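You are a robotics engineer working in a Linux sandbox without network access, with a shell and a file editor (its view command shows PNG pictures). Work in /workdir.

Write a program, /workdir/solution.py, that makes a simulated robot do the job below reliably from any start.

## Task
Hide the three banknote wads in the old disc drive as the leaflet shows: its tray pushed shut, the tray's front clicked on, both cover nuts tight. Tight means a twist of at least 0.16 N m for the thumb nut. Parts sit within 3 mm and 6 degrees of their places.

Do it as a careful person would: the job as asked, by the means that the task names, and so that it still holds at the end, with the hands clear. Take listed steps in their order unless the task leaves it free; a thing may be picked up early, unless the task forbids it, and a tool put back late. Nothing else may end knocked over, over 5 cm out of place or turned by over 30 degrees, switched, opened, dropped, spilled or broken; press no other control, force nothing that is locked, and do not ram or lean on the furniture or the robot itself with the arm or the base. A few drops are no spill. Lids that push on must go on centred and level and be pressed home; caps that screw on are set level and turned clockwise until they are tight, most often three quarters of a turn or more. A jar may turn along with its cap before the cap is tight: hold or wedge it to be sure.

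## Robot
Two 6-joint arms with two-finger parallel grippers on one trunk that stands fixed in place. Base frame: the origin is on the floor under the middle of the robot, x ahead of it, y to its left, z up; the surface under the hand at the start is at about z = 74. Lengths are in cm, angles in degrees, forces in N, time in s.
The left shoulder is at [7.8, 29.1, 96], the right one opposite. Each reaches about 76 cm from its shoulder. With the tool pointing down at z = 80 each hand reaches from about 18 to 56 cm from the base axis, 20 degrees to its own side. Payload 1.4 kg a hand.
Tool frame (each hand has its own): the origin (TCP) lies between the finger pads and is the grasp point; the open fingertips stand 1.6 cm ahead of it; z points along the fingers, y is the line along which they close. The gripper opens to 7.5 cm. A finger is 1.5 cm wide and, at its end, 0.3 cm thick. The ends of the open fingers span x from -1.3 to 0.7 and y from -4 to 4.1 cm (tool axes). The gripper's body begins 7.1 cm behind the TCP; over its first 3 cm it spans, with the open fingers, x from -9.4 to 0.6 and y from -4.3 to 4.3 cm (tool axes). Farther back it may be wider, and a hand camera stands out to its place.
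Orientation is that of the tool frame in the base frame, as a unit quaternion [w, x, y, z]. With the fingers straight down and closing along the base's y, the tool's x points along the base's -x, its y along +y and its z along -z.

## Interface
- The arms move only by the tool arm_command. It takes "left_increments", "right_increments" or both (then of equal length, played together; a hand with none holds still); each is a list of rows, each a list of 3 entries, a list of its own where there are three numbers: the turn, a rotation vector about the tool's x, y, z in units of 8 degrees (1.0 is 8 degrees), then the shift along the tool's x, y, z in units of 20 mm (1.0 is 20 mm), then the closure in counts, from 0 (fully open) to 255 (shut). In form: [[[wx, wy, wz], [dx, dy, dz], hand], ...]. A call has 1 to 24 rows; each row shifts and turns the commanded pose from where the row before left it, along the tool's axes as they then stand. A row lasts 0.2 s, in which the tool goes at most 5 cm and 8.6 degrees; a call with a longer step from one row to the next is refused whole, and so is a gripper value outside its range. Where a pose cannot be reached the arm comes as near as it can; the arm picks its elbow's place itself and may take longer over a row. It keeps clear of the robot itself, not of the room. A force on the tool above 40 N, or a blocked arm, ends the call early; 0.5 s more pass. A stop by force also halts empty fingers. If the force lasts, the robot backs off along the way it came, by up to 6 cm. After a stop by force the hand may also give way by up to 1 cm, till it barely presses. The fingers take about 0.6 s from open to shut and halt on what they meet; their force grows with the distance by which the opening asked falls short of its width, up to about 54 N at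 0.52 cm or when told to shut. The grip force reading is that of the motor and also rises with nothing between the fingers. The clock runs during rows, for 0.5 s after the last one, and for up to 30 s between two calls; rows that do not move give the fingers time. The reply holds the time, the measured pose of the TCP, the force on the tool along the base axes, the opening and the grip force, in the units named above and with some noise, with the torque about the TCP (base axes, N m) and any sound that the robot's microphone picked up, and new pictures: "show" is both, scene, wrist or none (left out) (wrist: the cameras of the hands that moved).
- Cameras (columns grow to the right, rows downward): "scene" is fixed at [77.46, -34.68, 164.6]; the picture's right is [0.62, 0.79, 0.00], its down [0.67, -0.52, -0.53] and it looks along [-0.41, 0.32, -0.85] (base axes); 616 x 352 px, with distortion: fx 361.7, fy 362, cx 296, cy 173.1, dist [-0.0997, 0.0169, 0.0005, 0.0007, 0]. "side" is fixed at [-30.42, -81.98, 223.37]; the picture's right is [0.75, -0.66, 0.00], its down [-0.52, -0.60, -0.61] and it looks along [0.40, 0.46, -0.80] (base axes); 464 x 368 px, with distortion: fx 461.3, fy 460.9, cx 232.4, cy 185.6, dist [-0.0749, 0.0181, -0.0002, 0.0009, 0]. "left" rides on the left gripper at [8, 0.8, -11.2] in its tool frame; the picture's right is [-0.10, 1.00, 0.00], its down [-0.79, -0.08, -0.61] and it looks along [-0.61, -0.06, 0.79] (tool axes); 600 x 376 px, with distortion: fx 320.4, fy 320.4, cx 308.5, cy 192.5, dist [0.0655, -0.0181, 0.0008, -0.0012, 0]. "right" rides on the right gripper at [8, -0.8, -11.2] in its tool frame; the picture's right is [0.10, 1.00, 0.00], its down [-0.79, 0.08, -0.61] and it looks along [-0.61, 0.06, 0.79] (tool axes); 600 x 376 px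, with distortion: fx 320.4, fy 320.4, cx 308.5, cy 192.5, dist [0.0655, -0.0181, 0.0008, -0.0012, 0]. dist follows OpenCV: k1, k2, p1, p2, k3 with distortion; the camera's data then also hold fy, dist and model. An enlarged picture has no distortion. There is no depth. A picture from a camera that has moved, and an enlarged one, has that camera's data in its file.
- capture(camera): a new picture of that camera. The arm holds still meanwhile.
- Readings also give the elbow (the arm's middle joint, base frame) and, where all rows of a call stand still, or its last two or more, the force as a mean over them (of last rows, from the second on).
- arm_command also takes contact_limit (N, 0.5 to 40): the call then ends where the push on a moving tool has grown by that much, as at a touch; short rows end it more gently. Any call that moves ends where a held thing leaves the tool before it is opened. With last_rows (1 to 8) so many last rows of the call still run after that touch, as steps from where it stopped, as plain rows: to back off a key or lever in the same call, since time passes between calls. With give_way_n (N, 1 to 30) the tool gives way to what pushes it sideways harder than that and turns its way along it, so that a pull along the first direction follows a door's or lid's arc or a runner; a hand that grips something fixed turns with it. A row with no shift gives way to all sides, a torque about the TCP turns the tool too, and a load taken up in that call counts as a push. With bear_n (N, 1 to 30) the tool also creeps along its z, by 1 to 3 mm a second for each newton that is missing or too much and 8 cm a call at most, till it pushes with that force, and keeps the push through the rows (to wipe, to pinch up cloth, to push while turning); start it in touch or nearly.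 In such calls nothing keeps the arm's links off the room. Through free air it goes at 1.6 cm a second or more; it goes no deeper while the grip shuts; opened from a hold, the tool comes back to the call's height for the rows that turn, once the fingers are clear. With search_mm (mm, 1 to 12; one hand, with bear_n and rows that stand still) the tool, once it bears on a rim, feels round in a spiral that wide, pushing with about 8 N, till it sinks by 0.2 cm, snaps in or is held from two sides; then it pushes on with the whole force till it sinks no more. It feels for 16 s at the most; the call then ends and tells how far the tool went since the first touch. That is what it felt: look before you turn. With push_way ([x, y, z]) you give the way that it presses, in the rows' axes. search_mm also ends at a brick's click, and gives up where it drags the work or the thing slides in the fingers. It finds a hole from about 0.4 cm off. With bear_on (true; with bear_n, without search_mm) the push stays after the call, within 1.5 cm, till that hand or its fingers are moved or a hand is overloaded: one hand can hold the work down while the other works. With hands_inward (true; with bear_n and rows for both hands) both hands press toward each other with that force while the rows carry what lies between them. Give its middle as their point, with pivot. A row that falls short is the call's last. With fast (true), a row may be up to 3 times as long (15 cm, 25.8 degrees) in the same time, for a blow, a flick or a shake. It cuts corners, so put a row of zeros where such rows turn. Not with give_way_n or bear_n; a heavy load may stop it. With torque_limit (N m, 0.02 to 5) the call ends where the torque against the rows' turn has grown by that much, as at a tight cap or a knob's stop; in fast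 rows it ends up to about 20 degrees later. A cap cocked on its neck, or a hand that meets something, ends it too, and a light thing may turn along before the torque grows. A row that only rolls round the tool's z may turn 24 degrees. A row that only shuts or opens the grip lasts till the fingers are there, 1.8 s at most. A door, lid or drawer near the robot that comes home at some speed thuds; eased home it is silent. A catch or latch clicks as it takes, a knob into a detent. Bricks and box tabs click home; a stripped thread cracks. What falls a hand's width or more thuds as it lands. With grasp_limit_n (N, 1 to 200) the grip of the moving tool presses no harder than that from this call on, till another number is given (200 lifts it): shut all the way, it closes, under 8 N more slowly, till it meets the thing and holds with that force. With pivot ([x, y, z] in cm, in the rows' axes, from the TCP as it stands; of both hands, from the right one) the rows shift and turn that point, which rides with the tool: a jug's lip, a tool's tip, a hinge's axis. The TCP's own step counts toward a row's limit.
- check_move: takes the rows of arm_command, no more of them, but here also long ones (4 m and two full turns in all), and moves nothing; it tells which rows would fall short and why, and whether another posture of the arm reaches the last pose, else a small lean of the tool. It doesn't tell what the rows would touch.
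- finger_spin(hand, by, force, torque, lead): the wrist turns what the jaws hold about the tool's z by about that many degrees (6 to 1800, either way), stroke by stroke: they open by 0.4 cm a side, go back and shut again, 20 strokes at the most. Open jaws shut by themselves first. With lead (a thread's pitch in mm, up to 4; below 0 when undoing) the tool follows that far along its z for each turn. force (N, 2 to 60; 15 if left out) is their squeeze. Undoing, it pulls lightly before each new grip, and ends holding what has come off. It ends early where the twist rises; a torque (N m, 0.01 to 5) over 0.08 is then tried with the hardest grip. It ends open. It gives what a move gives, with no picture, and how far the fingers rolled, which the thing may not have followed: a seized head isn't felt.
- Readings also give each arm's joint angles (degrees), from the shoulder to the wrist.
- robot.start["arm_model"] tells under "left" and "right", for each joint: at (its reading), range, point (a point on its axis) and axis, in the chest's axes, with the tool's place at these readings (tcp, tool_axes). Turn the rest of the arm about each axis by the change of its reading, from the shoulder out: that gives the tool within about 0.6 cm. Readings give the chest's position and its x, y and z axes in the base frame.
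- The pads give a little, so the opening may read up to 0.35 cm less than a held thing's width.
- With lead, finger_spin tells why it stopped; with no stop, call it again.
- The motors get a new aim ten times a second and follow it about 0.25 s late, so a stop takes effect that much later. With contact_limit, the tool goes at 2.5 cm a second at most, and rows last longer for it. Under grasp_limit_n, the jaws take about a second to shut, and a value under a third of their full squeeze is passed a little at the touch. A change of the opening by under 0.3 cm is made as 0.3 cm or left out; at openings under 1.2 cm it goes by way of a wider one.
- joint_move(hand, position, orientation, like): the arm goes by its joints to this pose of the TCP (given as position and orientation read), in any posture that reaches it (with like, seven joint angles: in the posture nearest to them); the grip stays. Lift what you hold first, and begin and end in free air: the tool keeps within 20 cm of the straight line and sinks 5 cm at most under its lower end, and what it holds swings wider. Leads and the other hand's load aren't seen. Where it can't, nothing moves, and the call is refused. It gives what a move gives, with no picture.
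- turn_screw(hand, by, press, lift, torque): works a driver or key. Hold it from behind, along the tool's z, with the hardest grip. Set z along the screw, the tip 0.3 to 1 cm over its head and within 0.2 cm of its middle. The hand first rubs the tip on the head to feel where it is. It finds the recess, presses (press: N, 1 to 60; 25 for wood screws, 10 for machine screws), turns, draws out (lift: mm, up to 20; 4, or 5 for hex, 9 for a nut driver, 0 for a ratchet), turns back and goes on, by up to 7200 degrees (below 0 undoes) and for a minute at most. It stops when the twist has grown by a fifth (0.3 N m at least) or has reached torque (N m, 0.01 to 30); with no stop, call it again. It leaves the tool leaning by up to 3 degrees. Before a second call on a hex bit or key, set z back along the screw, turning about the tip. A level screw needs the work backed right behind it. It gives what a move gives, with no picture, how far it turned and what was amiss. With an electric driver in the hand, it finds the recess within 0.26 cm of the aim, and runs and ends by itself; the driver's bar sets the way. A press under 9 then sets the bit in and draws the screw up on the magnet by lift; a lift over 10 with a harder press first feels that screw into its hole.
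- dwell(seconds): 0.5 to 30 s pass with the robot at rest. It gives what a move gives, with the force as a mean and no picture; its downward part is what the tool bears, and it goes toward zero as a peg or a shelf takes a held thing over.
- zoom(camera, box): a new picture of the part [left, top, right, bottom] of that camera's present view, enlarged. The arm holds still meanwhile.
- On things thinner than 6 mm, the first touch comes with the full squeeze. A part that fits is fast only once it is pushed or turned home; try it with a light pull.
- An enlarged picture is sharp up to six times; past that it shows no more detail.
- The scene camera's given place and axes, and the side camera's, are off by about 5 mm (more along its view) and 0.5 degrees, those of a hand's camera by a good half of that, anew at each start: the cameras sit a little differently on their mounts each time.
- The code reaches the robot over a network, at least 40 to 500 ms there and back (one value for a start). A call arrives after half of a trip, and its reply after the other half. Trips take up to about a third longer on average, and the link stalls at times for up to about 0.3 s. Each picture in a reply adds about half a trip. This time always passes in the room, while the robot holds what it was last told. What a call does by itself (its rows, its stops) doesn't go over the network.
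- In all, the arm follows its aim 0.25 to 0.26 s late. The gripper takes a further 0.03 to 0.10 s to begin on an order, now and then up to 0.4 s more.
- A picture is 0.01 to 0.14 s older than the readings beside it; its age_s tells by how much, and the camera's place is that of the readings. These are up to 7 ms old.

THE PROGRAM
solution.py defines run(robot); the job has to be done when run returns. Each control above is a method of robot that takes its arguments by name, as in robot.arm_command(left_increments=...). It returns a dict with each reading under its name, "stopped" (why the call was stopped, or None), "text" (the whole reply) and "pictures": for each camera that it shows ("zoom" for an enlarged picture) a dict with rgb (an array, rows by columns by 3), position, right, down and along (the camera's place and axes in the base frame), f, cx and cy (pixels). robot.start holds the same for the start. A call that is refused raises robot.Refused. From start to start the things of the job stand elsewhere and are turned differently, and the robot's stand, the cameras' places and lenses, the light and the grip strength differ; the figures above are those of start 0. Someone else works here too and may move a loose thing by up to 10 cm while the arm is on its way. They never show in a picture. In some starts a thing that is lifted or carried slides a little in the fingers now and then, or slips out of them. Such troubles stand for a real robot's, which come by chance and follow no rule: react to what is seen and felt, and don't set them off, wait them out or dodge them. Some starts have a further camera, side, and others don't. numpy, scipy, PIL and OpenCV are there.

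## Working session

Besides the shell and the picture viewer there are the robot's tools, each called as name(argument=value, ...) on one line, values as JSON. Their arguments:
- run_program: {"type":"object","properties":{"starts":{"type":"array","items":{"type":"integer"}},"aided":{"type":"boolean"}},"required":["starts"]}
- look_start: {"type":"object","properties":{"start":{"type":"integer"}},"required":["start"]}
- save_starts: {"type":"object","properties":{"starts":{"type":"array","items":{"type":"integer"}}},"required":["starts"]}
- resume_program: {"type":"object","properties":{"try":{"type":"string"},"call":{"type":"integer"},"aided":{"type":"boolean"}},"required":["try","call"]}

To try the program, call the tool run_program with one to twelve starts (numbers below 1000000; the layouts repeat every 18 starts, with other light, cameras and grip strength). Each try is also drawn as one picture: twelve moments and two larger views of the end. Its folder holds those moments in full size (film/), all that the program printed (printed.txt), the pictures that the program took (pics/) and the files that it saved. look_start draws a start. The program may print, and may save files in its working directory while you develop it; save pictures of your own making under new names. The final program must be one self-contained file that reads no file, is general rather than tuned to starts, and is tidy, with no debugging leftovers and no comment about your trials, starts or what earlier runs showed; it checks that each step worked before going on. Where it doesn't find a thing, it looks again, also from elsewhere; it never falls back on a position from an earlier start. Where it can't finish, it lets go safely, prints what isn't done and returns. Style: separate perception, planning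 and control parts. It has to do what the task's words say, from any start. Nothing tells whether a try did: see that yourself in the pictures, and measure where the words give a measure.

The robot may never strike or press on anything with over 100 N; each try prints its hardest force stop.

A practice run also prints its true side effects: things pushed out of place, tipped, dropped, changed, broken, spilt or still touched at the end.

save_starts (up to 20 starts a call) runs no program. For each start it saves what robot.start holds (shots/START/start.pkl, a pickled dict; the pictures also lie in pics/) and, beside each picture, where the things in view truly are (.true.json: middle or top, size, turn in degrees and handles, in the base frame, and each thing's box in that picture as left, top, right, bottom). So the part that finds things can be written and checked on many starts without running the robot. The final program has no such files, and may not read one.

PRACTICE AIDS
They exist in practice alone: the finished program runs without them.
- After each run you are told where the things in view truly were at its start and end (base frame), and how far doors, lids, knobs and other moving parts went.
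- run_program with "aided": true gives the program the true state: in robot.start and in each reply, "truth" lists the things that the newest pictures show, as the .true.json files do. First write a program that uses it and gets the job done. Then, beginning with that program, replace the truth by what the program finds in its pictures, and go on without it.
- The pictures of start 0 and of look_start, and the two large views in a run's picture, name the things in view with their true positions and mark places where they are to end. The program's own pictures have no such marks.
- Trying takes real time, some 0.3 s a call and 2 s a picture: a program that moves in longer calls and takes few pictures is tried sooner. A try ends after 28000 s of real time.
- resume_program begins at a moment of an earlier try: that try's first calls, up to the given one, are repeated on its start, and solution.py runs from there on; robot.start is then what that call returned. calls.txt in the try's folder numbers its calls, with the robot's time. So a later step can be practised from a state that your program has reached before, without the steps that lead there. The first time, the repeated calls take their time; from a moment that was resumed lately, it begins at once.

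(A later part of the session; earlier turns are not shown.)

```bash
cd /workdir && cat src/f_find.py src/g_plan.py
```

```text
class Part:
    """A loose part: what it looks like, how it is held and put in, and what is known of where it is.

    holds: frames in the part, each at the fingertips' lowest point with y along their closing, and the width there.
    approach: the offsets from the goal by which it is brought in. rests: the ways it can lie on a level surface.
    """

    def __init__(self, name, shape, goal, holds, squeeze, approach, rests=(np.eye(4),), symmetry=180):
        self.name, self.shape, self.goal, self.rests, self.symmetry = name, shape, goal, rests, symmetry
        self.holds, self.squeeze, self.approach = holds, squeeze, np.array(approach, float)
        self.radius = np.linalg.norm(shape.points[:, :2], axis=1).max()
        self.pose, self.doubt, self.grasp, self.tone = None, None, None, None
        self.seen, self.missed = False, False

    @property
    def holder(self):
        return self.grasp and self.grasp.arm

    def rest_at(self, place):
        """The way of lying that comes nearest to this pose."""
        return max(self.rests, key=lambda rest: rest[2, :3] @ place[2, :3])

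    def trade(self, other):
        """Swaps what is known of this part and of one that looks like it."""
        for name in ("pose", "doubt", "tone"):
            mine = getattr(self, name)
            setattr(self, name, getattr(other, name))
            setattr(other, name, mine)

    def body(self, slack=None):
        return Body(self.shape, self.pose, None if slack is None else self.doubt + slack, self.holder is not None)

    def lying_spread(self, place, shift, lift, tilt, yaw):
        """The covariance, along the part's axes, of a part that lies on a level surface."""
        A = adjoint(pose(R=place[:3, :3].T))
        return A @ spread((shift, shift, lift), (tilt, tilt, yaw if self.symmetry else 0.1)) @ A.T

    def held_spread(self, slide):
        """The covariance, along the part's axes, of a part that may have slid so far between the pads."""
        A = adjoint(inverse(self.pose) @ pose(PAD_MIDDLE))
        return A @ spread(np.array([1, 0.3, 1]) * slide, np.array([3, 12, 3]) * slide) @ A.T

    def goals(self, yaw=0.0):
        """The poses that count as its goal: any turn of a round part, else the one nearest to this yaw."""
        if not self.symmetry:
            return [self.goal @ flat_pose(0, 0, 0, angle) for angle in range(0, 360, 30)]
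        flip = self.shape is CARD and abs(wrap(yaw - yaw_of(self.goal))) > 90
        return [self.goal @ flat_pose(0, 0, 0, 180 * flip)]


class Scene:
    """The board, the drive with its tray, the loose parts and the stands that some of them lay on."""

    def __init__(self, parts):
        self.parts, self.tray_out, self.stands = parts, TRAY_TRAVEL, []

    def fixed(self):
        tray = pose((0, -self.tray_out, 0))
        return [Body(BOARD), Body(DRIVE), Body(TRAY, tray), Body(TRAY_BED, tray)]

    def lying(self, but=None):
        return [part for part in self.parts if part is not but and part.pose is not None and part.holder is None]

    def solids(self, but=None):
        return self.fixed() + [part.body() for part in self.lying(but)]

    def near(self, points, margin, but):
        """The solids that come within margin of the box round these points."""
        low, high = points.min(0) - margin, points.max(0) + margin
        outlines = ((body, body.corners()[:, :len(low)]) for body in self.solids(but) + self.stands)
        return [body for body, outline in outlines if (outline.min(0) < high).all() and (outline.max(0) > low).all()]

    def clearance(self, points, but=None):
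        """Least distance, up to 2 cm, from these points to the table, anything on it, the leaflet or the wall."""
        x, y, z = points.T
        room = min(z.min() + BOARD_THICKNESS, (BOARD_X[1] + 2.5 + 0.5 * z - x).min(), BOARD_Y[1] + 9 - y.max())
        return min(2.0, room, *(body.shape.distance(apply(inverse(body.pose), points)).min()
                                for body in self.near(points, 2, but)))

    def surface(self, places, but=None):
        """Height of what lies uppermost at each of these places (x, y)."""
        heights, eye = np.full(len(places), -BOARD_THICKNESS), np.r_[np.mean(places, axis=0), 2000]
        rays = unit(np.c_[places, np.zeros(len(places))] - eye)
        for body in self.near(places, 0.5, but):
            back = inverse(body.pose)
            depth = body.shape.cast(apply(back, eye), rays @ back[:3, :3].T)[0]
            heights = np.maximum(heights, eye[2] + depth * rays[:, 2])
        return heights


def locate_board(picture, scene):
    """The world's pose in the robot's base frame, from the fixed camera, and how well it matches."""
    camera, height = camera_pose(picture), TABLE_TOP + BOARD_THICKNESS
    view = View(picture, inverse(pose((47, 0, height))) @ camera)
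    A = adjoint(inverse(view.carrier))
    doubt = A @ spread((25, 25, 0.1), (0.05, 0.05, 15)) @ A.T + spread(0.6, 0.5)
    match = register(view, scene.solids(), doubt, 24, steps(15, 3), heights=(0,), tries=5)
    world, eye = camera @ inverse(view.carrier), camera[:3, 3]
    middle = eye + (world[:3, 3] - eye) * (height - eye[2]) / (world[2, 3] - eye[2])
    return flat_pose(*middle, yaw_of(world)), match


def tone(view, body, others):
    """A body's colour, as logarithms of red and blue over green less those of the board, or None if unseen."""
    pixels = view.pixels(apply(view.to_camera(body), body.shape.corners))
    pixels = grid(*np.linspace(pixels.min(0), pixels.max(0), 36).T)
    rays = unit(np.c_[(pixels - view.centre) / view.focal, np.ones(len(pixels))])
    own = view.shows(pixels) & (view.cast([body], rays)[0] < view.cast(others, rays)[0])
    places = grid(np.arange(*BOARD_X, 1.3)[1:-1], np.arange(*BOARD_Y, 1.3)[1:-1], [0])
    board, bare = view.colours(Body(BOARD), places, [*others, body])
    if own.sum() < 30 or bare.sum() < 20:
        return None
    colour = np.log((np.median(view.sample(pixels[None])[0][own], axis=0) + 1) / (np.median(board[bare], axis=0) + 1))
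    return colour[[0, 2]] - colour[1]


def yellowness(colour):
    return colour[0] + 0.4 * colour[1]


def looks_like(part, colour):
    """Tells the black front from a shadow on the blue board, and a wad from one of the other colour."""
    if colour is None:
        return False
    if part.shape is FRONT:
        return colour[0] - colour[1] > 0.2
    if part.shape in (THICK_WAD, SLIM_WAD):
        return colour[1] < -0.25 and (part.tone is None or abs(yellowness(colour) - yellowness(part.tone)) < 0.12)
    return True


def numerals_side(view, body):
    """Above zero if a wad's dark numerals lie on its -x side, as in the leaflet."""
    (near, near_seen), (far, far_seen) = (
        view.colours(body, grid(side * np.arange(1.3, 2.3, 0.1), steps(1.9, 0.1), body.shape.high[-1:, 2]), [body])
        for side in SIDES)
    seen = near_seen & far_seen
    return np.log(far[seen, 0].mean() / near[seen, 0].mean()) if seen.sum() > 100 else 0.0


def candidates(view, part, scene, centre, reach, highest):
    """Likely places of a part within reach of centre, from a coarse scan of the view."""
    found, tile = [], 14.0
    for middle in centre + grid(*(steps(max(0.0, r - tile / 2), tile) for r in np.broadcast_to(reach, 2))):
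        local = apply(inverse(view.camera), np.c_[middle + grid(steps(5, 2.5), steps(5, 2.5)), np.zeros(25)])
        shown = (local[:, 2] > 3) & view.shows(view.pixels(local))
        if shown.sum() < 2:
            continue
        seen_at, distance = apply(view.camera, local[shown]).mean(0), np.linalg.norm(local[shown], axis=1).mean()
        small = view.reduced(int(np.ceil(min(part.radius, 6) * view.focal[0] / distance / 45)))
        step = 2.5 * distance / small.focal[0]
        places = middle + grid(steps(tile / 2, step), steps(tile / 2, step))
        places = np.c_[places, scene.surface(places, part)]
        places = places[places[:, 2] < highest]
        yaws = np.arange(0, min(180, part.symmetry + 1), 9 if part.radius < 6 else 6)
        for yaw, rest in itertools.product(yaws, part.rests[:2]) if len(places) else ():
            body = Body(part.shape, flat_pose(*seen_at, yaw) @ rest)
            edges = body.edges(small, [body, Body(GROUND)]).thinned(50)
            scores = small.scan([edges], (places - seen_at) @ view.camera[:3, :3])
            found += [(scores[k], flat_pose(*places[k], yaw), rest) for k in peaks(scores, places, 2, part.radius)]
    if not found:
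        return []
    apart = np.array([np.r_[place[:2, 3], part.radius / 2 * np.cos(np.radians(2 * yaw_of(place) + (0, 90)))]
                      for _, place, _ in found])
    return [found[k][1:] for k in peaks([score for score, *_ in found], apart, 6, 0.5 * part.radius)]


def fit_part(view, part, scene, place, tilt=0.2):
    """Fits a part that lies near this pose, with the camera held fixed."""
    on_stand = part.rests[0][2, 3] > -part.shape.corners[:, 2].min()
    body = Body(part.shape, place, part.lying_spread(place, 1.0, 0.03 + 0.2 * on_stand + tilt / 12, tilt, 8))
    track(view, [body], spread(1e-3, 1e-3), (7, 5, 3, 2, 1.5), scene.solids(part))
    return body


def fit_any_way_up(view, part, scene, place):
    """The best fit of a part at this place in each of the ways it can lie."""
    asides = (-0.5, 0, 0.5) if len(part.rests) > 1 else (0,)
    return [max((fit_part(view, part, scene, place @ flat_pose(aside, 0, 0, yaw) @ rest) for aside in asides),
                key=lambda body: body.evidence) for rest in part.rests for yaw in (0, 180)]


def search(view, part, scene, centre, reach, highest=0.1):
    """The best fit of a part within reach of centre, on a surface no higher than highest, or None."""
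    def plausible(body):
        if view.share_shown(body) < (0.45 if part.radius > 8 else 0.8):
            return False
        return (looks_like(part, tone(view, body, scene.solids(part)))
                and scene.clearance(apply(body.pose, np.vstack([part.shape.points, inside])), part) > -0.45)

    inside, fits = (part.shape.corners + part.shape.corners.mean(0) * 9) / 10, []
    for place, rest in candidates(view, part, scene, centre, reach, highest):
        level = fit_part(view, part, scene, place @ rest)
        leaning = fit_part(view, part, scene, place @ rest, tilt=12) if highest > 1 else level
        fits.append((leaning if leaning.match > level.match + 0.06 else level, place[2, 3]))
    for body, floor in sorted(fits, key=lambda fit: -fit[0].evidence):
        if body.match < 0.4 or not plausible(body):
            continue
        if part.symmetry > 180:
            place = flat_pose(*body.pose[:2, 3], floor, yaw_of(body.pose))
            body = max([body, *fit_any_way_up(view, part, scene, place)], key=lambda fit: fit.evidence)
        if part.shape in (THICK_WAD, SLIM_WAD) and numerals_side(view, body) < 0:
            body = fit_part(view, part, scene, body.pose @ flat_pose(0, 0, 0, 180))
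        if body.match > 0.6:
            return body
    return None


class Eye:
    """A hand's camera. Each look tells where the hand and the parts in view truly are."""

    BOARD_SLACK = spread((0.1, 0.1, 0.02), (0.05, 0.05, 0.4))

    def __init__(self, arm, scene, picture):
        self.arm, self.scene = arm, scene
        self.mount = find_mount(picture, inverse(arm.read_pose) @ camera_pose(picture), arm.opening)[0]
        self.view, self.match = None, 0.0

    def look(self, picture):
        """Takes in a picture. Returns whether it could be matched to the scene."""
        arm = self.arm
        expected, doubt = arm.filter.expect(arm.joints, arm.lean)
        self.view = view = View(picture, expected, self.mount)
        view.hide_gripper(arm.opening)
        fixed = self.scene.fixed()
        fixed[0].spread = self.BOARD_SLACK
        parts = {part: part.body(part.held_spread(0.03) if part.holder else part.lying_spread(part.pose, 0.05, 0.02, 0.1, 0.4))
                 for part in self.scene.parts if part.pose is not None and part.holder in (None, arm) and not part.missed}
        for part, body in parts.items():
            if body.held:
                self._find_in_hand(part, body, fixed)
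        bodies = fixed + [body for body in parts.values() if view.share_shown(body) > 0]
        self.match = self._place_camera(bodies, doubt)
        if self.match < 0.4:
            view.carrier = expected
            return False
        arm.filter.learn(view.carrier, view.doubt)
        for part, body in parts.items():
            self._note(part, body)
        return True

    def _find_in_hand(self, part, body, fixed):
        """Looks further afield for a held part that is not where it was."""
        def fit(place, slide):
            trial = Body(part.shape, place, part.doubt + part.held_spread(slide), held=True)
            track(self.view, [trial], spread(1e-3, 1e-3), (7, 5, 3, 2, 1.5), fixed)
            return trial

        best = fit(part.pose, 0.15)
        if best.match < 0.65:
            about = pose(PAD_MIDDLE)
            slides = [about @ pose((x, 0, z), turn(y=angle)) @ inverse(about)
                      for x, z, angle in grid((-0.5, 0, 0.5), (0, 0.5), (-12, 0, 12))]
            other = max((fit(slide @ part.pose, 0.4) for slide in slides), key=lambda trial: trial.match)
            best = other if other.match > best.match + 0.12 else best
        if best.match > 0.4 and np.abs(best.corners() - body.corners()).max() > 0.12:
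            body.pose, body.spread = best.pose, part.doubt + part.held_spread(0.3)

    def _place_camera(self, bodies, doubt):
        view, resting = self.view, [body for body in bodies if not body.held]
        sigma = np.sqrt(np.diag(doubt))
        reach = 2.5 * (sigma[:3].max() + np.radians(sigma[3:].max()) * max(0.0, view.carrier[2, 3]))
        expected, places = view.carrier, [body.pose for body in bodies]
        if reach < 0.6:
            track(view, bodies, doubt)
            if overall_match(resting) > 0.55:
                return overall_match(resting)
            view.carrier = expected
            for body, place in zip(bodies, places):
                body.pose = place
        wide = reach > 2.5
        register(view, bodies, doubt, np.clip(reach, 1.2, 7), steps(2.5 * sigma[3:].max() - 2, 3) if wide else (0,),
                 heights=(-2, 0, 2) if wide else (-0.5, 0.5), coarse=2 if wide else 1, tries=5 if wide else 3)
        return overall_match(resting)

    def _note(self, part, body):
        part.seen = body.match > 0.45 and body.seen > 1.5 * part.radius
        if part.seen:
            part.pose, part.doubt = body.pose, body.doubt


def find(views, part, scene, centre, reach, highest=0.1):
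    """Searches these views for a part and notes its best fit. Returns whether there is one."""
    fits = [(search(view, part, scene, np.array(centre, float), reach, highest), view) for view in views]
    fits = [(body, view) for body, view in fits if body is not None]
    if fits:
        body, view = max(fits, key=lambda fit: fit[0].evidence)
        part.pose, part.doubt = body.pose, body.doubt + part.lying_spread(body.pose, 0.25, 0.05, 0.2, 1.5)
        part.seen, part.missed = True, False
        part.tone = tone(view, body, scene.solids(part)) if part.tone is None else part.tone
    return bool(fits)


def find_tray(view, scene):
    """How far the tray stands out of the drive, and how well it matches there."""
    board, drive, tray, bed = scene.fixed()
    shifts = np.outer(scene.tray_out - np.arange(0, TRAY_TRAVEL + 0.1, 0.1), (0, 1, 0))
    scores = view.scan([body.edges(view, [board, drive, tray, bed]) for body in (tray, bed)], shifts @ view.camera[:3, :3])
    tray.pose = bed.pose = shifted(tray.pose, shifts[scores.argmax()])
    tray.spread = bed.spread = spread((0.03, 0.5, 0.03), 0.1)
    match = track(view, [tray, bed], spread(1e-3, 1e-3), others=[board, drive])
    return -np.average([tray.pose[1, 3], bed.pose[1, 3]], weights=[1 / tray.doubt[1, 1], 1 / bed.doubt[1, 1]]), match

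# ======================================================================================================================
# Planning
# ======================================================================================================================

COMFORT = np.array([10, 10, 35, 8, 10, 12])
PITCHES = np.arange(-10, 51, 5)
FIRST_TURN, TOPPLE = -50, 63


def make_parts():
    """The loose parts in the leaflet's order."""
    def holds(height, widths, step=90):
        return [(flat_pose(0, 0, height, yaw), widths[yaw // 90 % len(widths)]) for yaw in range(0, 360, step)]

    on_stand = (pose((0, 0, 0.6)),)
    return [*(Part("thick wad", THICK_WAD, pose((0, y, 0.26)), holds(0.2, (5.08, 6.48)), 15, [(0, 0, 2.2), (0, 0, 0.85)])
              for y in POCKETS),
            Part("circuit card", CARD, pose((0, -0.6, 1.5)), holds(0.35, (2.8,), 30), 25,
                 [(0, 0.3, 2.8), (0, 0.25, 1.0), (0, 0, 0.95)], on_stand),
            Part("slim wad", SLIM_WAD, pose((0, TRAY_MIDDLE, 3.05)), holds(0.12, (5.08, 6.48)), 15,
                 [(0, 0, 2.0), (0, 0, 0.6)], on_stand),
            Part("tray front", FRONT, flat_pose(0, -10.66, 3.44, -90), holds(0.0, (1.2,))[1::2], 25,
                 [(0, -0.4, 2.6), (0, -0.25, 1.15), (0, 0, 1.1)], (UPRIGHT, FACE_UP, FACE_DOWN, UPSIDE_DOWN), 360),
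            Part("cover", COVER, pose((0, 0.12, 3.0)), holds(1.6, (1.82,))[1::2], 40, [(0, 0, 3.0), (0, 0, 1.5)], symmetry=360),
            *(Part("thumb nut", NUT, pose((x, y, 4.4)), holds(0.45, (2.3,), 30), 20, [(0, 0, 2.2), (0, 0, 1.0)], symmetry=0)
              for x, y in STUDS)]


def pitched(pitch):
    """The tool leaning by pitch toward +x, with the pads' middle over the origin and its lowest point at height 0."""
    R = turn(y=-pitch) @ DOWN
    lowest = (finger_points(0, 1, FINGER_SECTIONS[:1, 0]) @ R.T)[:, 2].min()
    return pose((-(R @ PAD_MIDDLE)[0], 0, -lowest), R)


def strain(arm, tools):
    """A cost for each tool pose that grows toward the arm's limits and toward the other arm."""
    shape, tools = np.shape(tools)[:-2], np.reshape(tools, (-1, 4, 4))
    room = arm.kinematics.room(arm.filter.joints(tools))
    cost = (np.maximum(0, 1 - room / COMFORT) ** 2).sum(-1) * 4 + np.where(room.min(-1) < 2, np.inf, 0)
    across = -np.sign(arm.kinematics.points[0, 1]) * apply(inverse(arm.filter.base), tools[:, :3, 3])[:, 1]
    return (cost + (np.maximum(0, across - 8) / 6) ** 2).reshape(shape)


class Grasp:
    """A way for one arm to hold a part: the tool's pose in the part and the width between the pads."""

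    def __init__(self, arm, frame, width, pitch):
        self.arm, self.tool, self.width, self.pitch = arm, frame @ pitched(pitch), width, pitch
        self.wide, self.loose = min(WIDEST, width + 1.5), min(WIDEST, width + 0.8)

    def is_free(self, scene, part, place, opening):
        """Whether the gripper has room with the part at this place; its tips may come near the floor."""
        points = apply(place @ self.tool, gripper_points(opening))
        low = points[:, 2] < points[:, 2].min() + 0.7
        return scene.clearance(points[low], part) > -0.05 and scene.clearance(points[~low], part) > 0.25


class Planner:
    """Chooses grasps, resting places, viewpoints and routes."""

    def __init__(self, arms, scene):
        self.arms, self.scene = arms, scene

    def grasps(self, holds):
        return [Grasp(arm, frame, width, pitch) for arm in self.arms for frame, width in holds for pitch in PITCHES]

    def costs(self, grasps, places):
        """What each grasp costs with the part at each of these places."""
        costs = np.array([(grasp.pitch / 28) ** 2 + (grasp.width > 6) * 0.3 for grasp in grasps]) * np.ones((len(places), 1))
        for arm in self.arms:
            own = [k for k, grasp in enumerate(grasps) if grasp.arm is arm]
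            tools = np.array(places)[:, None] @ np.array([grasps[k].tool for k in own]).reshape(-1, 4, 4)
            costs[:, own] += strain(arm, tools) + np.where(np.isinf(strain(arm, raised(tools, 6))), np.inf, 0)
        return costs

    def leg(self, part, grasps, start, ends, lift=0.0, twist=0.0):
        """The cheapest way to carry a part from start to one of ends in one grasp: cost, grasp and end.

        The fingers let go lift above the end, after a twist about the vertical.
        """
        costs = sum(self.costs(grasps, places) for places in ([start], ends, np.array(ends) @ flat_pose(0, 0, 0, twist))) / 2
        for end, k in zip(*np.unravel_index(np.argsort(costs, axis=None), costs.shape)):
            grasp = grasps[k]
            if np.isinf(costs[end, k]):
                break
            if (grasp.is_free(self.scene, part, start, grasp.wide)
                    and grasp.is_free(self.scene, part, raised(ends[end], lift), grasp.loose)):
                return costs[end, k], grasp, ends[end]
        return np.inf, None, None

    def bare_places(self, part, yaws, margin=2.0):
        """Places on the board where the part could lie with room round it."""
        cells = grid(np.arange(-30.0, 30), np.arange(-55.0, 55))
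        bare = (abs(self.scene.surface(cells, part)) < 0.05).reshape(60, 110)
        half = abs(part.shape.corners).max(0)
        footprint = grid(*(np.linspace(-r, r, int(2 * r) + 2) for r in half[:2] + margin), [0])
        places = []
        for x, y, yaw in grid(np.arange(-15.0, 9, 2), np.arange(-39.0, 34, 2), yaws):
            row, column = np.round(apply(flat_pose(x + 30, y + 55, 0, yaw), footprint)[:, :2]).astype(int).T
            if bare[row.clip(0, 59), column.clip(0, 109)].all():
                places.append(flat_pose(x, y, 0, yaw))
        return places

    def transfer(self, part):
        """The next carry toward a part's goal: a grasp, and the goal or a place on the board to change the grasp."""
        grasps, goals = self.grasps(part.holds), part.goals(yaw_of(part.pose))
        ending = self.ending(part)
        cost, grasp, place = self.leg(part, grasps, part.pose, goals, *ending)
        if cost > 3:
            rest = pose((0, 0, -part.shape.corners[:, 2].min()))
            stops = [stop @ rest for stop in self.bare_places(part, range(0, 360, 30) if part.symmetry else (0,))]
            there = self.costs(grasps, stops) / 2 if stops else np.zeros((0, len(grasps)))
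            totals = 2 + ((there + self.costs(grasps, [part.pose]) / 2).min(1)
                          + (there + self.costs(grasps, goals).min(0)).min(1))
            for k in np.argsort(totals)[:8]:
                if totals[k] < cost:
                    first, second = self.leg(part, grasps, part.pose, [stops[k]]), self.leg(part, grasps, stops[k], goals, *ending)
                    if first[1] is not None and second[0] + 1 < cost:
                        return first[1], stops[k], False
        return grasp, place, True

    def goal_in_hand(self, part):
        """The goal that a held part can be taken to in its present grasp, or None."""
        goals = part.goals(yaw_of(part.holder.tool @ part.pose))
        return self.leg(part, [part.grasp], part.holder.tool @ part.pose, goals, *self.ending(part))[2]

    def place_aside(self, part):
        """A place on the board where a held part can be laid down."""
        now = part.holder.tool @ part.pose
        places = [place @ pose(R=part.rest_at(now)[:3, :3]) for place in self.bare_places(part, range(0, 360, 30))]
        places = [raised(place, -apply(place, part.shape.corners)[:, 2].min()) for place in places]
        return self.leg(part, [part.grasp], raised(now, 3), places)[2] if places else None

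    @staticmethod
    def ending(part):
        return 0.4 * (part.shape is FRONT), FIRST_TURN * (part.shape is NUT)

    def poke(self, places, headings):
        """The best way to touch these places, one after the other, with shut fingers."""
        grasps = self.grasps([(flat_pose(0, 0, 0, heading), 0.0) for heading in headings])
        return grasps[self.costs(grasps, places).sum(0).argmin()]

    def roll(self, front):
        """A grasp on the lying front, and a leaning place from which it falls a quarter turn nearer to upright."""
        rest = front.rest_at(front.pose)
        width, _, height = np.ptp(apply(rest, FRONT.corners), axis=0)
        holds = [(inverse(rest) @ flat_pose(0, y, height - 0.65, yaw), width) for y in (-5.3, 5.3) for yaw in (90, 270)]
        leaning = pose(R=turn(y=-TOPPLE if rest is FACE_DOWN else TOPPLE)) @ pose(R=rest[:3, :3])
        leaning = raised(leaning, -apply(leaning, FRONT.corners)[:, 2].min())
        ends = [place @ leaning for place in self.bare_places(front, range(0, 360, 20), 1.8)]
        grasps = [grasp for grasp in self.grasps(holds) if 0 <= grasp.pitch <= 25]
        return self.leg(front, grasps, front.pose, ends, 0.45)[1:] if ends else (None, None)

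    def stroke(self, nut):
        """A grasp on a nut that stands on its stud, and how far it can turn the nut clockwise in one go."""
        grasps, headings = self.grasps(nut.holds[:1]), np.arange(180, -181, -10)
        costs = self.costs(grasps, [nut.goal @ flat_pose(0, 0, 0, heading) for heading in headings])
        _, first, count, k = min((costs[first:first + count + 1, k].max() + 20 / count, first, count, k)
                                 for first in range(len(headings) - 3) for k in range(len(grasps))
                                 for count in range(3, min(16, len(headings) - first)))
        return grasps[k], headings[first], 10 * count

    def viewpoint(self, points, eye, arms=None):
        """An arm and a tool pose with its camera at eye, from which these points are seen clear of the fingers."""
        angles = grid(np.arange(-165, 180, 15), np.arange(-20, 51, 7), (-24, -12, 0, 12, 24))
        tools = np.array([pose(eye, turn(z=yaw) @ turn(y=-pitch) @ turn(x=roll) @ DOWN) @ pose(-CAMERA_PLACE)
                          for yaw, pitch, roll in angles])
        x, y, z = np.moveaxis((np.array(points) - eye) @ tools[:, :3, :3], -1, 0)
        ahead, aside = np.degrees(np.arctan2(-x, z)), np.degrees(np.arctan2(y, np.hypot(x, z)))
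        hidden = (np.maximum(0, abs(ahead - 21) - 9) / 3) ** 2 + (np.maximum(0, abs(aside) - 28) / 4) ** 2
        costs = hidden.mean(1) + ((angles[:, 1:] / 35) ** 2).sum(1)
        options = [(cost, arm, tool) for arm in arms or self.arms for cost, tool in zip(costs + strain(arm, tools), tools)]
        for cost, arm, tool in sorted(options, key=lambda option: option[0]):
            if cost < 15 and self.scene.clearance(apply(tool, gripper_points(WIDEST))) > 1.5:
                return arm, tool
        return None, None

    def route(self, arm, target, load=None):
        """Tool poses to target that keep the gripper and its load above all that stands between."""
        points = gripper_points(arm.opening)
        if load is not None:
            points = np.vstack([points, load.body().corners()])
        start = arm.tool
        sweep = np.vstack([apply(tool, points)[:, :2] for tool in (start, target)])
        height = max(body.corners()[:, 2].max() for body in self.scene.near(sweep, 4, load) + [Body(BOARD)]) + 1.5

        def clear(tool):
            return raised(tool, max(0.0, height - apply(tool, points)[:, 2].min()))

        first, last = arm.filter.joints(np.array([clear(start), clear(target)]))
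        across = np.linspace(first, last, int(abs(last - first).max() / 4) + 2)[1:]
        return line(start, clear(start)) + [clear(arm.filter.tool(joints)) for joints in across] + line(clear(target), target)
```

```bash
cd /workdir && cat src/h_arm.py src/i_job.py
```

```text
# ======================================================================================================================
# Control
# ======================================================================================================================

class Mishap(Exception):
    """Something went otherwise than planned; the step is taken up again from what is then seen."""


class Arm:
    """Moves one arm along joint paths, leading each joint by its friction, and knows where its tool truly is."""

    PLAY = np.array([0.36, 0.85, 0.6, 0.37, 0.42, 0.38])
    ONSET = np.array([0.18, 0.05, 0.19, 0.22, 0.13, 0.15])
    EFFORT = np.array([0.24, 0.1, 0.24, 0.09, 0.07, 0.03])
    WEIGHTS = np.array([1, 1, 0.6, 0.14, 0.14, 0.2])
    STIFFNESS = np.radians([80, 80, 80, 40, 10, 10])

    def __init__(self, robot, name, world):
        start = robot.start
        chest = pose(start["chest position"], np.transpose(start["chest axes"]))
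        self.robot, self.name = robot, name
        self.kinematics = Kinematics(start["arm_model"][name], chest)
        self.filter = PoseFilter(self.kinematics, inverse(world))
        self._read(start)
        self.aim, self.closure = self.joints, 0

    def _read(self, reply):
        w, *vector = reply[self.name + "_orientation"]
        self.read_pose = pose(reply[self.name + "_position"], Rotation.from_quat([*vector, w]).as_matrix())
        self.joints = self.kinematics.solve(self.read_pose)
        self.opening, self.reply = reply[self.name + "_opening"], reply

    @property
    def lean(self):
        return np.clip((self.aim - self.joints) / self.PLAY, -1, 1)

    @property
    def tool(self):
        return self.filter.tool(self.joints, self.lean)

    def jacobian(self, point=(0, 0, 0)):
        """The motion of a point of the tool, along the world's axes, for one degree of each joint."""
        return adjoint(pose(R=self.tool[:3, :3]) @ pose(-np.array(point))) @ self.kinematics.jacobian(self.joints)

    def send(self, aims, pace=1.0, **options):
        """Commands these joint aims one after the other."""
        poses = [self.kinematics.forward(self.aim)]
        for aim in aims:
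            twist = twist_between(poses[-1], self.kinematics.forward(aim))
            count = int(max(np.linalg.norm(twist[:3]) / 3.5, np.linalg.norm(twist[3:]) / 7) / pace) + 1
            poses += list(self.kinematics.forward(np.linspace(self.aim, aim, count + 1)[1:]))
            self.aim = aim
        twists = [twist_between(a, b) for a, b in zip(poses, poses[1:])]
        rows = [[list(twist[3:] / 8), list(twist[:3] / 2), self.closure] for twist in twists]
        for first in range(0, len(rows), 24):
            self._read(self.robot.arm_command(**{self.name + "_increments": rows[first:first + 24]}, **options))
            if self.reply["stopped"]:
                self.aim = self.joints
                raise Mishap(self.reply["stopped"])

    def lead(self, step):
        """How far ahead of a joint its aim must lie for it to make this step."""
        return self.PLAY * np.tanh(step / self.ONSET)

    def follow(self, tools, pace=1.0):
        """Goes through these tool poses in free air."""
        postures = self.filter.joints(np.array(tools))
        aims, drift = [], 0.0
        for step, posture in zip(np.diff(np.vstack([self.joints, postures]), axis=0), postures):
            drift = 0.5 * drift + step
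            aims.append(posture + self.lead(drift))
        self.send(aims, pace)

    def glide(self, target, pace=1.0):
        self.follow(line(self.tool, target, 1.5 * pace), pace)

    def nudge(self, offset, wrench=np.zeros(6)):
        """A small move along the world's axes, while pushing with a force (N) and a torque (N m)."""
        J = self.jacobian()
        weighted = J * self.WEIGHTS[:, None]
        effort = self.EFFORT * np.exp(-np.linalg.norm(offset * self.WEIGHTS) / 0.4)
        step = np.linalg.solve(weighted.T @ weighted + np.diag(effort ** 2 + 1e-6), weighted.T @ (offset * self.WEIGHTS))
        torques = self.jacobian(PAD_MIDDLE).T @ np.r_[np.degrees(wrench[:3]) / 100, wrench[3:]]
        self.send([self.joints + step + self.lead(step) + torques / self.STIFFNESS])

    @staticmethod
    def aside(offset, radius):
        """How far an offset moves the rim of a thing with this radius sideways."""
        return np.hypot(np.hypot(*offset[:2]), radius * np.radians(offset[5]))

    def settle(self, target, within=0.06, radius=3.0, tries=10):
        """Brings the tool to a nearby pose. Returns whether it got there."""
        for _ in range(tries):
            offset = offset_between(self.tool, target)
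            upright = abs(offset[2]) + radius * np.radians(np.hypot(*offset[3:5]))
            if self.aside(offset, radius) < within and upright < 2.2 * within:
                return True
            if np.linalg.norm(offset[:2]) > 2.5:
                raise Mishap("the hand is not where it should be")
            self.nudge(offset)
        return False

    def lower(self, target, radius, within=0.08):
        """Sinks toward target in short steps, each only while over it, till it is there or blocked.

        Returns the height that is left.
        """
        stalls, side_push = 0, np.zeros(6)
        for _ in range(24):
            offset = offset_between(self.tool, target)
            if offset[2] > -0.03 or stalls >= 5:
                break
            over = self.aside(offset, radius) < within
            if stalls:
                side_push[:2] = np.clip(0.7 * side_push[:2] + 6 * offset[:2], -3, 3)
            offset[2] = max(offset[2] - 0.05, -0.3 if over or stalls else -0.02)
            height = self.tool[2, 3]
            self.nudge(offset, side_push * (stalls > 0))
            if self.tool[2, 3] < height - 0.08:
                stalls = 0
            elif offset[2] < -0.05:
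                stalls += 1
        return self.tool[2, 3] - target[2, 3]

    def push(self, target, way, most, stride=0.5):
        """Pushes toward target along a way, harder while nothing yields, up to most newtons.

        Returns the distance that is left.
        """
        force, way = 0.0, np.array(way, float)
        for _ in range(80):
            offset = offset_between(self.tool, target)
            left = offset[:3] @ way
            if left < 0.03 or force > most:
                break
            step = min(left, stride)
            offset[:3] -= way * (left - step)
            self.nudge(offset, np.r_[way * force, 0, 0, 0])
            gone = left - offset_between(self.tool, target)[:3] @ way
            force = max(0.0, force + (1.0 + 0.12 * force) * np.clip(1 - gone / step, -1, 1))
        return left

    @property
    def twist(self):
        """The torque on the tool about the vertical."""
        return self.reply[self.name + "_wrist_torque"][2]

    def relax(self):
        self.send([self.joints])

    def open(self, opening):
        self.closure = int(np.clip(round(255 * (1 - opening / WIDEST)), 0, 255))
        self.send([self.aim])

    def shut(self, squeeze):
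        self.closure = 255
        self.send([self.aim], grasp_limit_n=squeeze)

    def picture(self):
        return self.robot.capture(camera=self.name)["pictures"][self.name]


# ======================================================================================================================
# The job
# ======================================================================================================================

class Unfinished(Exception):
    """A step could not be done."""


class Job:
    PARKING = {"left": (26, 28, 100), "right": (26, -28, 100)}
    BOARD_MIDDLE, BOARD_REACH = (-3.5, -3), (20, 42)

    def __init__(self, robot):
        pictures = robot.start["pictures"]
        self.robot, self.scene = robot, Scene(make_parts())
        self.world, _ = locate_board(pictures["scene"], self.scene)
        self.arms = [Arm(robot, name, self.world) for name in self.PARKING]
        self.eyes = {arm: Eye(arm, self.scene, pictures[arm.name]) for arm in self.arms}
        self.planner = Planner(self.arms, self.scene)
        self.parked = set()
        for arm, eye in self.eyes.items():
            eye.look(pictures[arm.name])

    def steps(self):
        first, second, card, slim, front, cover, near_nut, far_nut = self.scene.parts
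        return [("finding the parts", self.survey),
                ("first thick wad into its pocket", lambda: self.seat(first)),
                ("second thick wad into its pocket", lambda: self.seat(second)),
                ("circuit card onto its posts", lambda: self.seat(card)),
                ("tray pushed shut", self.shut_tray),
                ("slim wad into the tray", lambda: self.seat(slim)),
                ("tray front clicked on", lambda: self.click_on(front)),
                ("cover on", lambda: self.seat(cover)),
                ("first nut tight", lambda: self.screw_on(near_nut)),
                ("second nut tight", lambda: self.screw_on(far_nut))]

    def persist(self, step):
        """Does a step, taking it up again after each mishap."""
        for _ in range(7):
            try:
                return step()
            except Mishap as mishap:
                print(f"Starting over: {mishap}")
                self.regroup()
        raise Unfinished("it went wrong again and again")

    def regroup(self):
        """Lifts the hands clear after a mishap and makes sure of where the board is."""
        for arm in self.arms:
            part = self.load(arm)
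            if part and self.has_left(part):
                arm.open(part.grasp.wide)
                part.pose, part.grasp, part.missed = arm.tool @ part.pose, None, True
            if arm not in self.parked:
                arm.glide(raised(arm.tool, max(3.0, 11 - arm.tool[2, 3])))
                if not self.eyes[arm].look(arm.picture()):
                    self.get_bearings()

    def get_bearings(self):
        for arm in self.arms:
            self.park(arm)
        world, match = locate_board(self.robot.capture(camera="scene")["pictures"]["scene"], self.scene)
        world = world if match > 0.4 else self.world
        for arm in self.arms:
            arm.filter.follow_board(inverse(self.world) @ world, 0.8, 1.0)
            self.eyes[arm].look(arm.picture())
        self.world = world

    # Moving and looking

    def look(self, arm):
        part = self.load(arm)
        if part and self.has_left(part):
            raise Mishap(f"the {part.name} has left the fingers")
        if not self.eyes[arm].look(arm.picture()):
            raise Mishap("the drive is not seen where it should be")
        return self.eyes[arm].view

    def load(self, arm):
        return next((part for part in self.scene.parts if part.holder is arm), None)

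    @staticmethod
    def has_left(part):
        return "left the tool" in (part.holder.reply["stopped"] or "") or part.holder.opening < part.grasp.width - 0.6

    def park(self, arm):
        if arm not in self.parked:
            target = inverse(self.world) @ pose(self.PARKING[arm.name], DOWN)
            arm.follow(self.planner.route(arm, target, self.load(arm)))
            self.parked.add(arm)

    def travel(self, arm, target, alone=True):
        """Takes an arm to a pose over the board, by default with the other one out of its way."""
        for other in self.arms:
            if other is not arm and alone:
                self.park(other)
        self.parked.discard(arm)
        arm.follow(self.planner.route(arm, target, self.load(arm)))

    def view_from(self, points, eye, arms=None):
        """Looks at these points from eye with whichever hand suits. Returns the view, or None."""
        arm, tool = self.planner.viewpoint(points, np.array(eye, float), arms)
        if arm is None:
            return None
        self.travel(arm, tool, alone=arms is None)
        if arm.closure:
            arm.open(WIDEST)
        return self.look(arm)

    def view_round(self, x, y, distance, arms=None):
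        """Looks at the board round a place."""
        for back in (0.4, 0.7, 1.0):
            eye = (x, y, 0) + unit(np.array([-back, 0, 1])) * distance
            view = self.view_from(grid((x - distance / 6, x + distance / 6), (y - distance / 2, y + distance / 2), [0]), eye, arms)
            if view is not None:
                return [view]
        return []

    def survey(self):
        first, second, card, slim, front, cover, *nuts = self.scene.parts
        views = [eye.view for eye in self.eyes.values()]
        for x in (-12, 2, -7):
            for arm, y in zip(self.arms, (19, -22)):
                views += self.view_round(x, y, 36, [arm])
            for part in (cover, card, first, second, slim, front, *nuts):
                if part.pose is None:
                    find(views, part, self.scene, self.BOARD_MIDDLE, self.BOARD_REACH)
            views, missing = [], [part.name for part in self.scene.parts if part.pose is None]
            if not missing:
                break
        else:
            raise Unfinished("not found: " + ", ".join(missing))
        self.scene.stands = [Body(part.shape, raised(part.pose, -part.shape.corners[:, 2].max())) for part in (card, slim)]
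        if first.pose[1, 3] > second.pose[1, 3]:
            first.trade(second)

    def spot(self, arm, part):
        """Looks for a lying part where it should be, and then round about. Returns whether it was seen."""
        view = self.look(arm)
        if not part.seen:
            part.missed = not find([view], part, self.scene, part.pose[:2, 3], 12, 5.5)
        return part.seen

    def recover(self, part):
        """Looks round the place where a part last was, and then all over the board."""
        for x, y, distance in [(*part.pose[:2, 3], 26), (*part.pose[:2, 3], 34), *grid((-13, 2), (0, 24, -26), [34])]:
            if find(self.view_round(x, y, distance), part, self.scene, (x, y), (14, 21), 5.5):
                return
        raise Unfinished(f"the {part.name} was lost from sight")

    # Picking and putting

    def pick(self, part, grasp):
        """Takes hold of a part. Returns whether the hand has it."""
        arm, planned = grasp.arm, part.body().corners()

        def still_there():
            return self.spot(arm, part) and abs(part.body().corners() - planned).max() < 1.5

        self.travel(arm, raised(part.pose @ grasp.tool, 6))
        if arm.closure:
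            arm.open(WIDEST)
        if not still_there():
            return False
        arm.glide(raised(part.pose @ grasp.tool, 2.0))
        if not still_there():
            return False
        arm.open(grasp.wide)
        arm.settle(raised(part.pose @ grasp.tool, 1.8), 0.15)
        arm.glide(raised(part.pose @ grasp.tool, 0.3), 0.5)
        if not still_there():
            return False
        arm.settle(part.pose @ grasp.tool, 0.09, 2.0)
        in_hand = inverse(arm.tool) @ part.pose
        arm.shut(part.squeeze)
        if abs(arm.opening + 0.1 - grasp.width) > 0.4:
            arm.open(grasp.wide)
            return False
        part.pose = shifted(in_hand, (0, -(in_hand @ grasp.tool)[1, 3], 0))
        part.grasp, part.doubt = grasp, part.doubt + spread(0.04, 0.8)
        arm.glide(raised(arm.tool, 2.5), 0.5)
        self.look(arm)
        return True

    def release(self, part, away=(0, 0, 0)):
        """Opens the fingers, draws them away and up, and looks at what they have left."""
        arm = part.holder
        arm.relax()
        arm.open(part.grasp.loose)
        part.pose, part.grasp, part.doubt = arm.tool @ part.pose, None, spread(0.15, 1.5)
        arm.follow(line(arm.tool, shifted(arm.tool, away), 0.75) + line(shifted(arm.tool, away), shifted(arm.tool, away + 3 * UP), 0.75), 0.5)

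    def set_down(self, part, place, away=(0, 0, 0)):
        """Lays a held part on the board."""
        arm = part.holder
        self.travel(arm, raised(place, 2) @ inverse(part.pose))
        self.look(arm)
        arm.glide(raised(place, 0.5) @ inverse(part.pose))
        arm.lower(raised(place, -0.15) @ inverse(part.pose), 0, 0.5)
        self.release(part, away)

    def fetch(self, part):
        """Gets a part into a hand that can put it in, with stops to change the grasp. Returns its goal."""
        for _ in range(8):
            if part.holder:
                goal = self.planner.goal_in_hand(part)
                if goal is not None:
                    return goal
                self.set_down(part, self.planner.place_aside(part))
            if part.missed:
                self.recover(part)
            if part.shape is FRONT:
                self.stand_up(part)
            grasp, place, final = self.planner.transfer(part)
            if grasp is None:
                raise Unfinished(f"no hand can bring the {part.name} to its place")
            if self.pick(part, grasp):
                if final:
                    return place
                self.set_down(part, place)
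                self.spot(grasp.arm, part)
        raise Mishap(f"the {part.name} could not be picked up")

    def line_up(self, part, place, approach):
        """Carries a held part by these offsets from its place and holds it just over it."""
        arm = part.holder

        def tool(offset):
            return shifted(place, offset) @ inverse(part.pose)

        if len(approach) > 1:
            self.travel(arm, raised(tool(approach[0]), 1))
        for offset in approach:
            self.look(arm)
            arm.settle(tool(offset), 0.15, part.radius, 3)
        for _ in range(3):
            self.look(arm)
            if arm.aside(offset_between(arm.tool, tool(approach[-1])), part.radius) < 0.07:
                break
            arm.settle(tool(approach[-1]), 0.06, part.radius)

    def insert(self, part, place, depth):
        """Lowers a held part into its place, if need be a few times. Returns whether it came within depth of it."""
        arm = part.holder
        for attempt in range(4):
            self.line_up(part, place, part.approach[-1 if attempt else 0:])
            if arm.lower(raised(place, -0.1) @ inverse(part.pose), part.radius) - 0.1 < depth:
                return True
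            arm.glide(raised(arm.tool, 0.6), 0.5)
        return False

    @staticmethod
    def is_seated(part):
        if part.holder or part.missed or not part.seen:
            return False
        return abs(part.body().corners() - apply(part.goals(yaw_of(part.pose))[0], part.shape.corners)).max() < 0.28

    def seat(self, part):
        for _ in range(4):
            place, arm = self.fetch(part), part.holder
            if self.insert(part, place, 0.17):
                self.release(part)
                self.spot(arm, part)
                if self.is_seated(part):
                    return
        raise Unfinished(f"the {part.name} does not sit in its place")

    # The tray and its front

    def shut_tray(self):
        for _ in range(3):
            start, end = (pose((0, y, 2.1)) for y in (-12.3 - self.scene.tray_out, -10.9))
            grasp = self.planner.poke([start, end], (0,))
            arm = grasp.arm
            self.travel(arm, raised(start, 5) @ grasp.tool)
            self.look(arm)
            arm.open(0)
            arm.glide(start @ grasp.tool)
            self.look(arm)
            left = arm.push(end @ grasp.tool, (0, 1, 0), 12)
            arm.relax()
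            self.scene.tray_out = max(0.0, left - 0.4)
            arm.glide(shifted(arm.tool, (0, -1.5, 0)))
            arm.glide(raised(arm.tool, 6))
            arm.open(WIDEST)
            self.scene.tray_out, match = find_tray(self.look(arm), self.scene)
            if match > 0.45 and self.scene.tray_out < 0.2:
                return
        raise Unfinished("the tray does not stay shut")

    def inspect(self, front):
        """Looks at the front from its sides to tell which way up it lies."""
        middle = front.pose[:3, 3]
        place = flat_pose(*middle[:2], self.scene.surface(middle[None, :2], front)[0], yaw_of(front.pose))
        across, evidence, fits = place[:3, 0] * -np.sign(place[0, 0]), 0.0, None
        for side in (0.7, -0.7, 1.1, -0.3):
            view = self.view_from(front.body().corners(), middle + unit(across * side + UP) * 22)
            if view is not None:
                fits = fit_any_way_up(view, front, self.scene, place)
                evidence += np.array([body.evidence for body in fits])
                print(evidence, np.array([body.match for body in fits]))
                if np.diff(np.sort(evidence))[-1] > 8 and side < 0:
                    break
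        if fits is None or fits[evidence.argmax()].match < 0.5:
            front.missed = True
            raise Mishap("the tray front is not seen where it was")
        front.pose, front.seen = fits[evidence.argmax()].pose, True
        front.doubt = front.lying_spread(front.pose, 0.25, 0.05, 0.2, 1.5)

    def stand_up(self, front):
        for _ in range(6):
            self.inspect(front)
            if front.rest_at(front.pose) is UPRIGHT:
                return
            grasp, place = self.planner.roll(front)
            if grasp is None:
                raise Unfinished("no hand can stand the tray front up")
            if self.pick(front, grasp):
                self.set_down(front, place, -2.5 * unit((place @ grasp.tool)[:3, 2] * (1, 1, 0)))
                front.pose = flat_pose(*front.pose[:2, 3], 0, yaw_of(front.pose)) @ front.rest_at(front.pose)
            if front.missed:
                self.recover(front)
        raise Unfinished("the tray front does not stay upright")

    def click_on(self, front):
        place, arm = self.fetch(front), front.holder
        self.line_up(front, place, front.approach)
        arm.lower(raised(place, 0.25) @ inverse(front.pose), 3)
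        self.look(arm)
        arm.push(raised(place, 0.25) @ inverse(front.pose), -UP, 10, 0.15)
        self.release(front)
        self.look(arm)
        top = raised(pose(place[:3, 3]), 0.76)
        grasp = self.planner.poke([top], (0,))
        arm = grasp.arm
        self.travel(arm, raised(top, 2.5) @ grasp.tool)
        arm.open(0)
        self.look(arm)
        arm.settle(raised(top, 1.0) @ grasp.tool, 0.1, 1)
        arm.push(raised(top, -1) @ grasp.tool, -UP, 26, 0.2)
        arm.relax()
        arm.glide(raised(arm.tool, 4))
        arm.open(WIDEST)
        front.doubt = spread(0.3, 2)
        self.look(arm)

    # The nuts

    def turn_about(self, arm, axis, angle, sink=0.0):
        start = arm.tool
        arm.follow([raised(pose(axis, turn(z=angle * share)) @ pose(-axis) @ start, -sink * share)
                    for share in np.linspace(0, 1, int(abs(angle) / 5) + 2)[1:]])

    def screw_on(self, nut):
        place, arm = self.fetch(nut), nut.holder
        self.line_up(nut, place, nut.approach)
        arm.lower(raised(place, -0.1) @ inverse(nut.pose), 0)
        self.look(arm)
        self.turn_about(arm, place[:3, 3], FIRST_TURN, 0.2)
        self.look(arm)
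        self.release(nut)
        self.spot(arm, nut)
        grasp, heading, span = self.planner.stroke(nut)
        arm = grasp.arm

        def tool():
            return flat_pose(*nut.goal[:2, 3], nut.pose[2, 3], heading) @ grasp.tool

        self.travel(arm, raised(tool(), 2))
        self.look(arm)
        arm.open(grasp.wide)
        arm.glide(tool())
        for _ in range(14):
            self.look(arm)
            arm.settle(tool(), 0.1, 1, 3)
            arm.shut(15)
            self.turn_about(arm, place[:3, 3], -span, 0.1)
            print("TWIST", arm.twist, arm.reply[arm.name + "_contact_force"], arm.opening, arm.reply[arm.name + "_grip_force"], arm.aim - arm.joints)
            tight = arm.twist > 0.25
            arm.relax()
            arm.open(grasp.wide)
            if tight:
                break
            nut.doubt = nut.doubt + spread((0.01, 0.01, 0.1), 0.1)
            self.turn_about(arm, place[:3, 3], span)
        arm.glide(raised(arm.tool, 3))
        self.look(arm)

    def clear_hands(self):
        for arm in self.arms:
            self.park(arm)


def run(robot):
    job = Job(robot)
    steps_left = job.steps()
    try:
        while steps_left:
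            job.persist(steps_left[0][1])
            steps_left.pop(0)
    except (Unfinished, robot.Refused) as trouble:
        print(f"Stopped: {trouble}. Not done: " + "; ".join(name for name, _ in steps_left))
    job.clear_hands()
```

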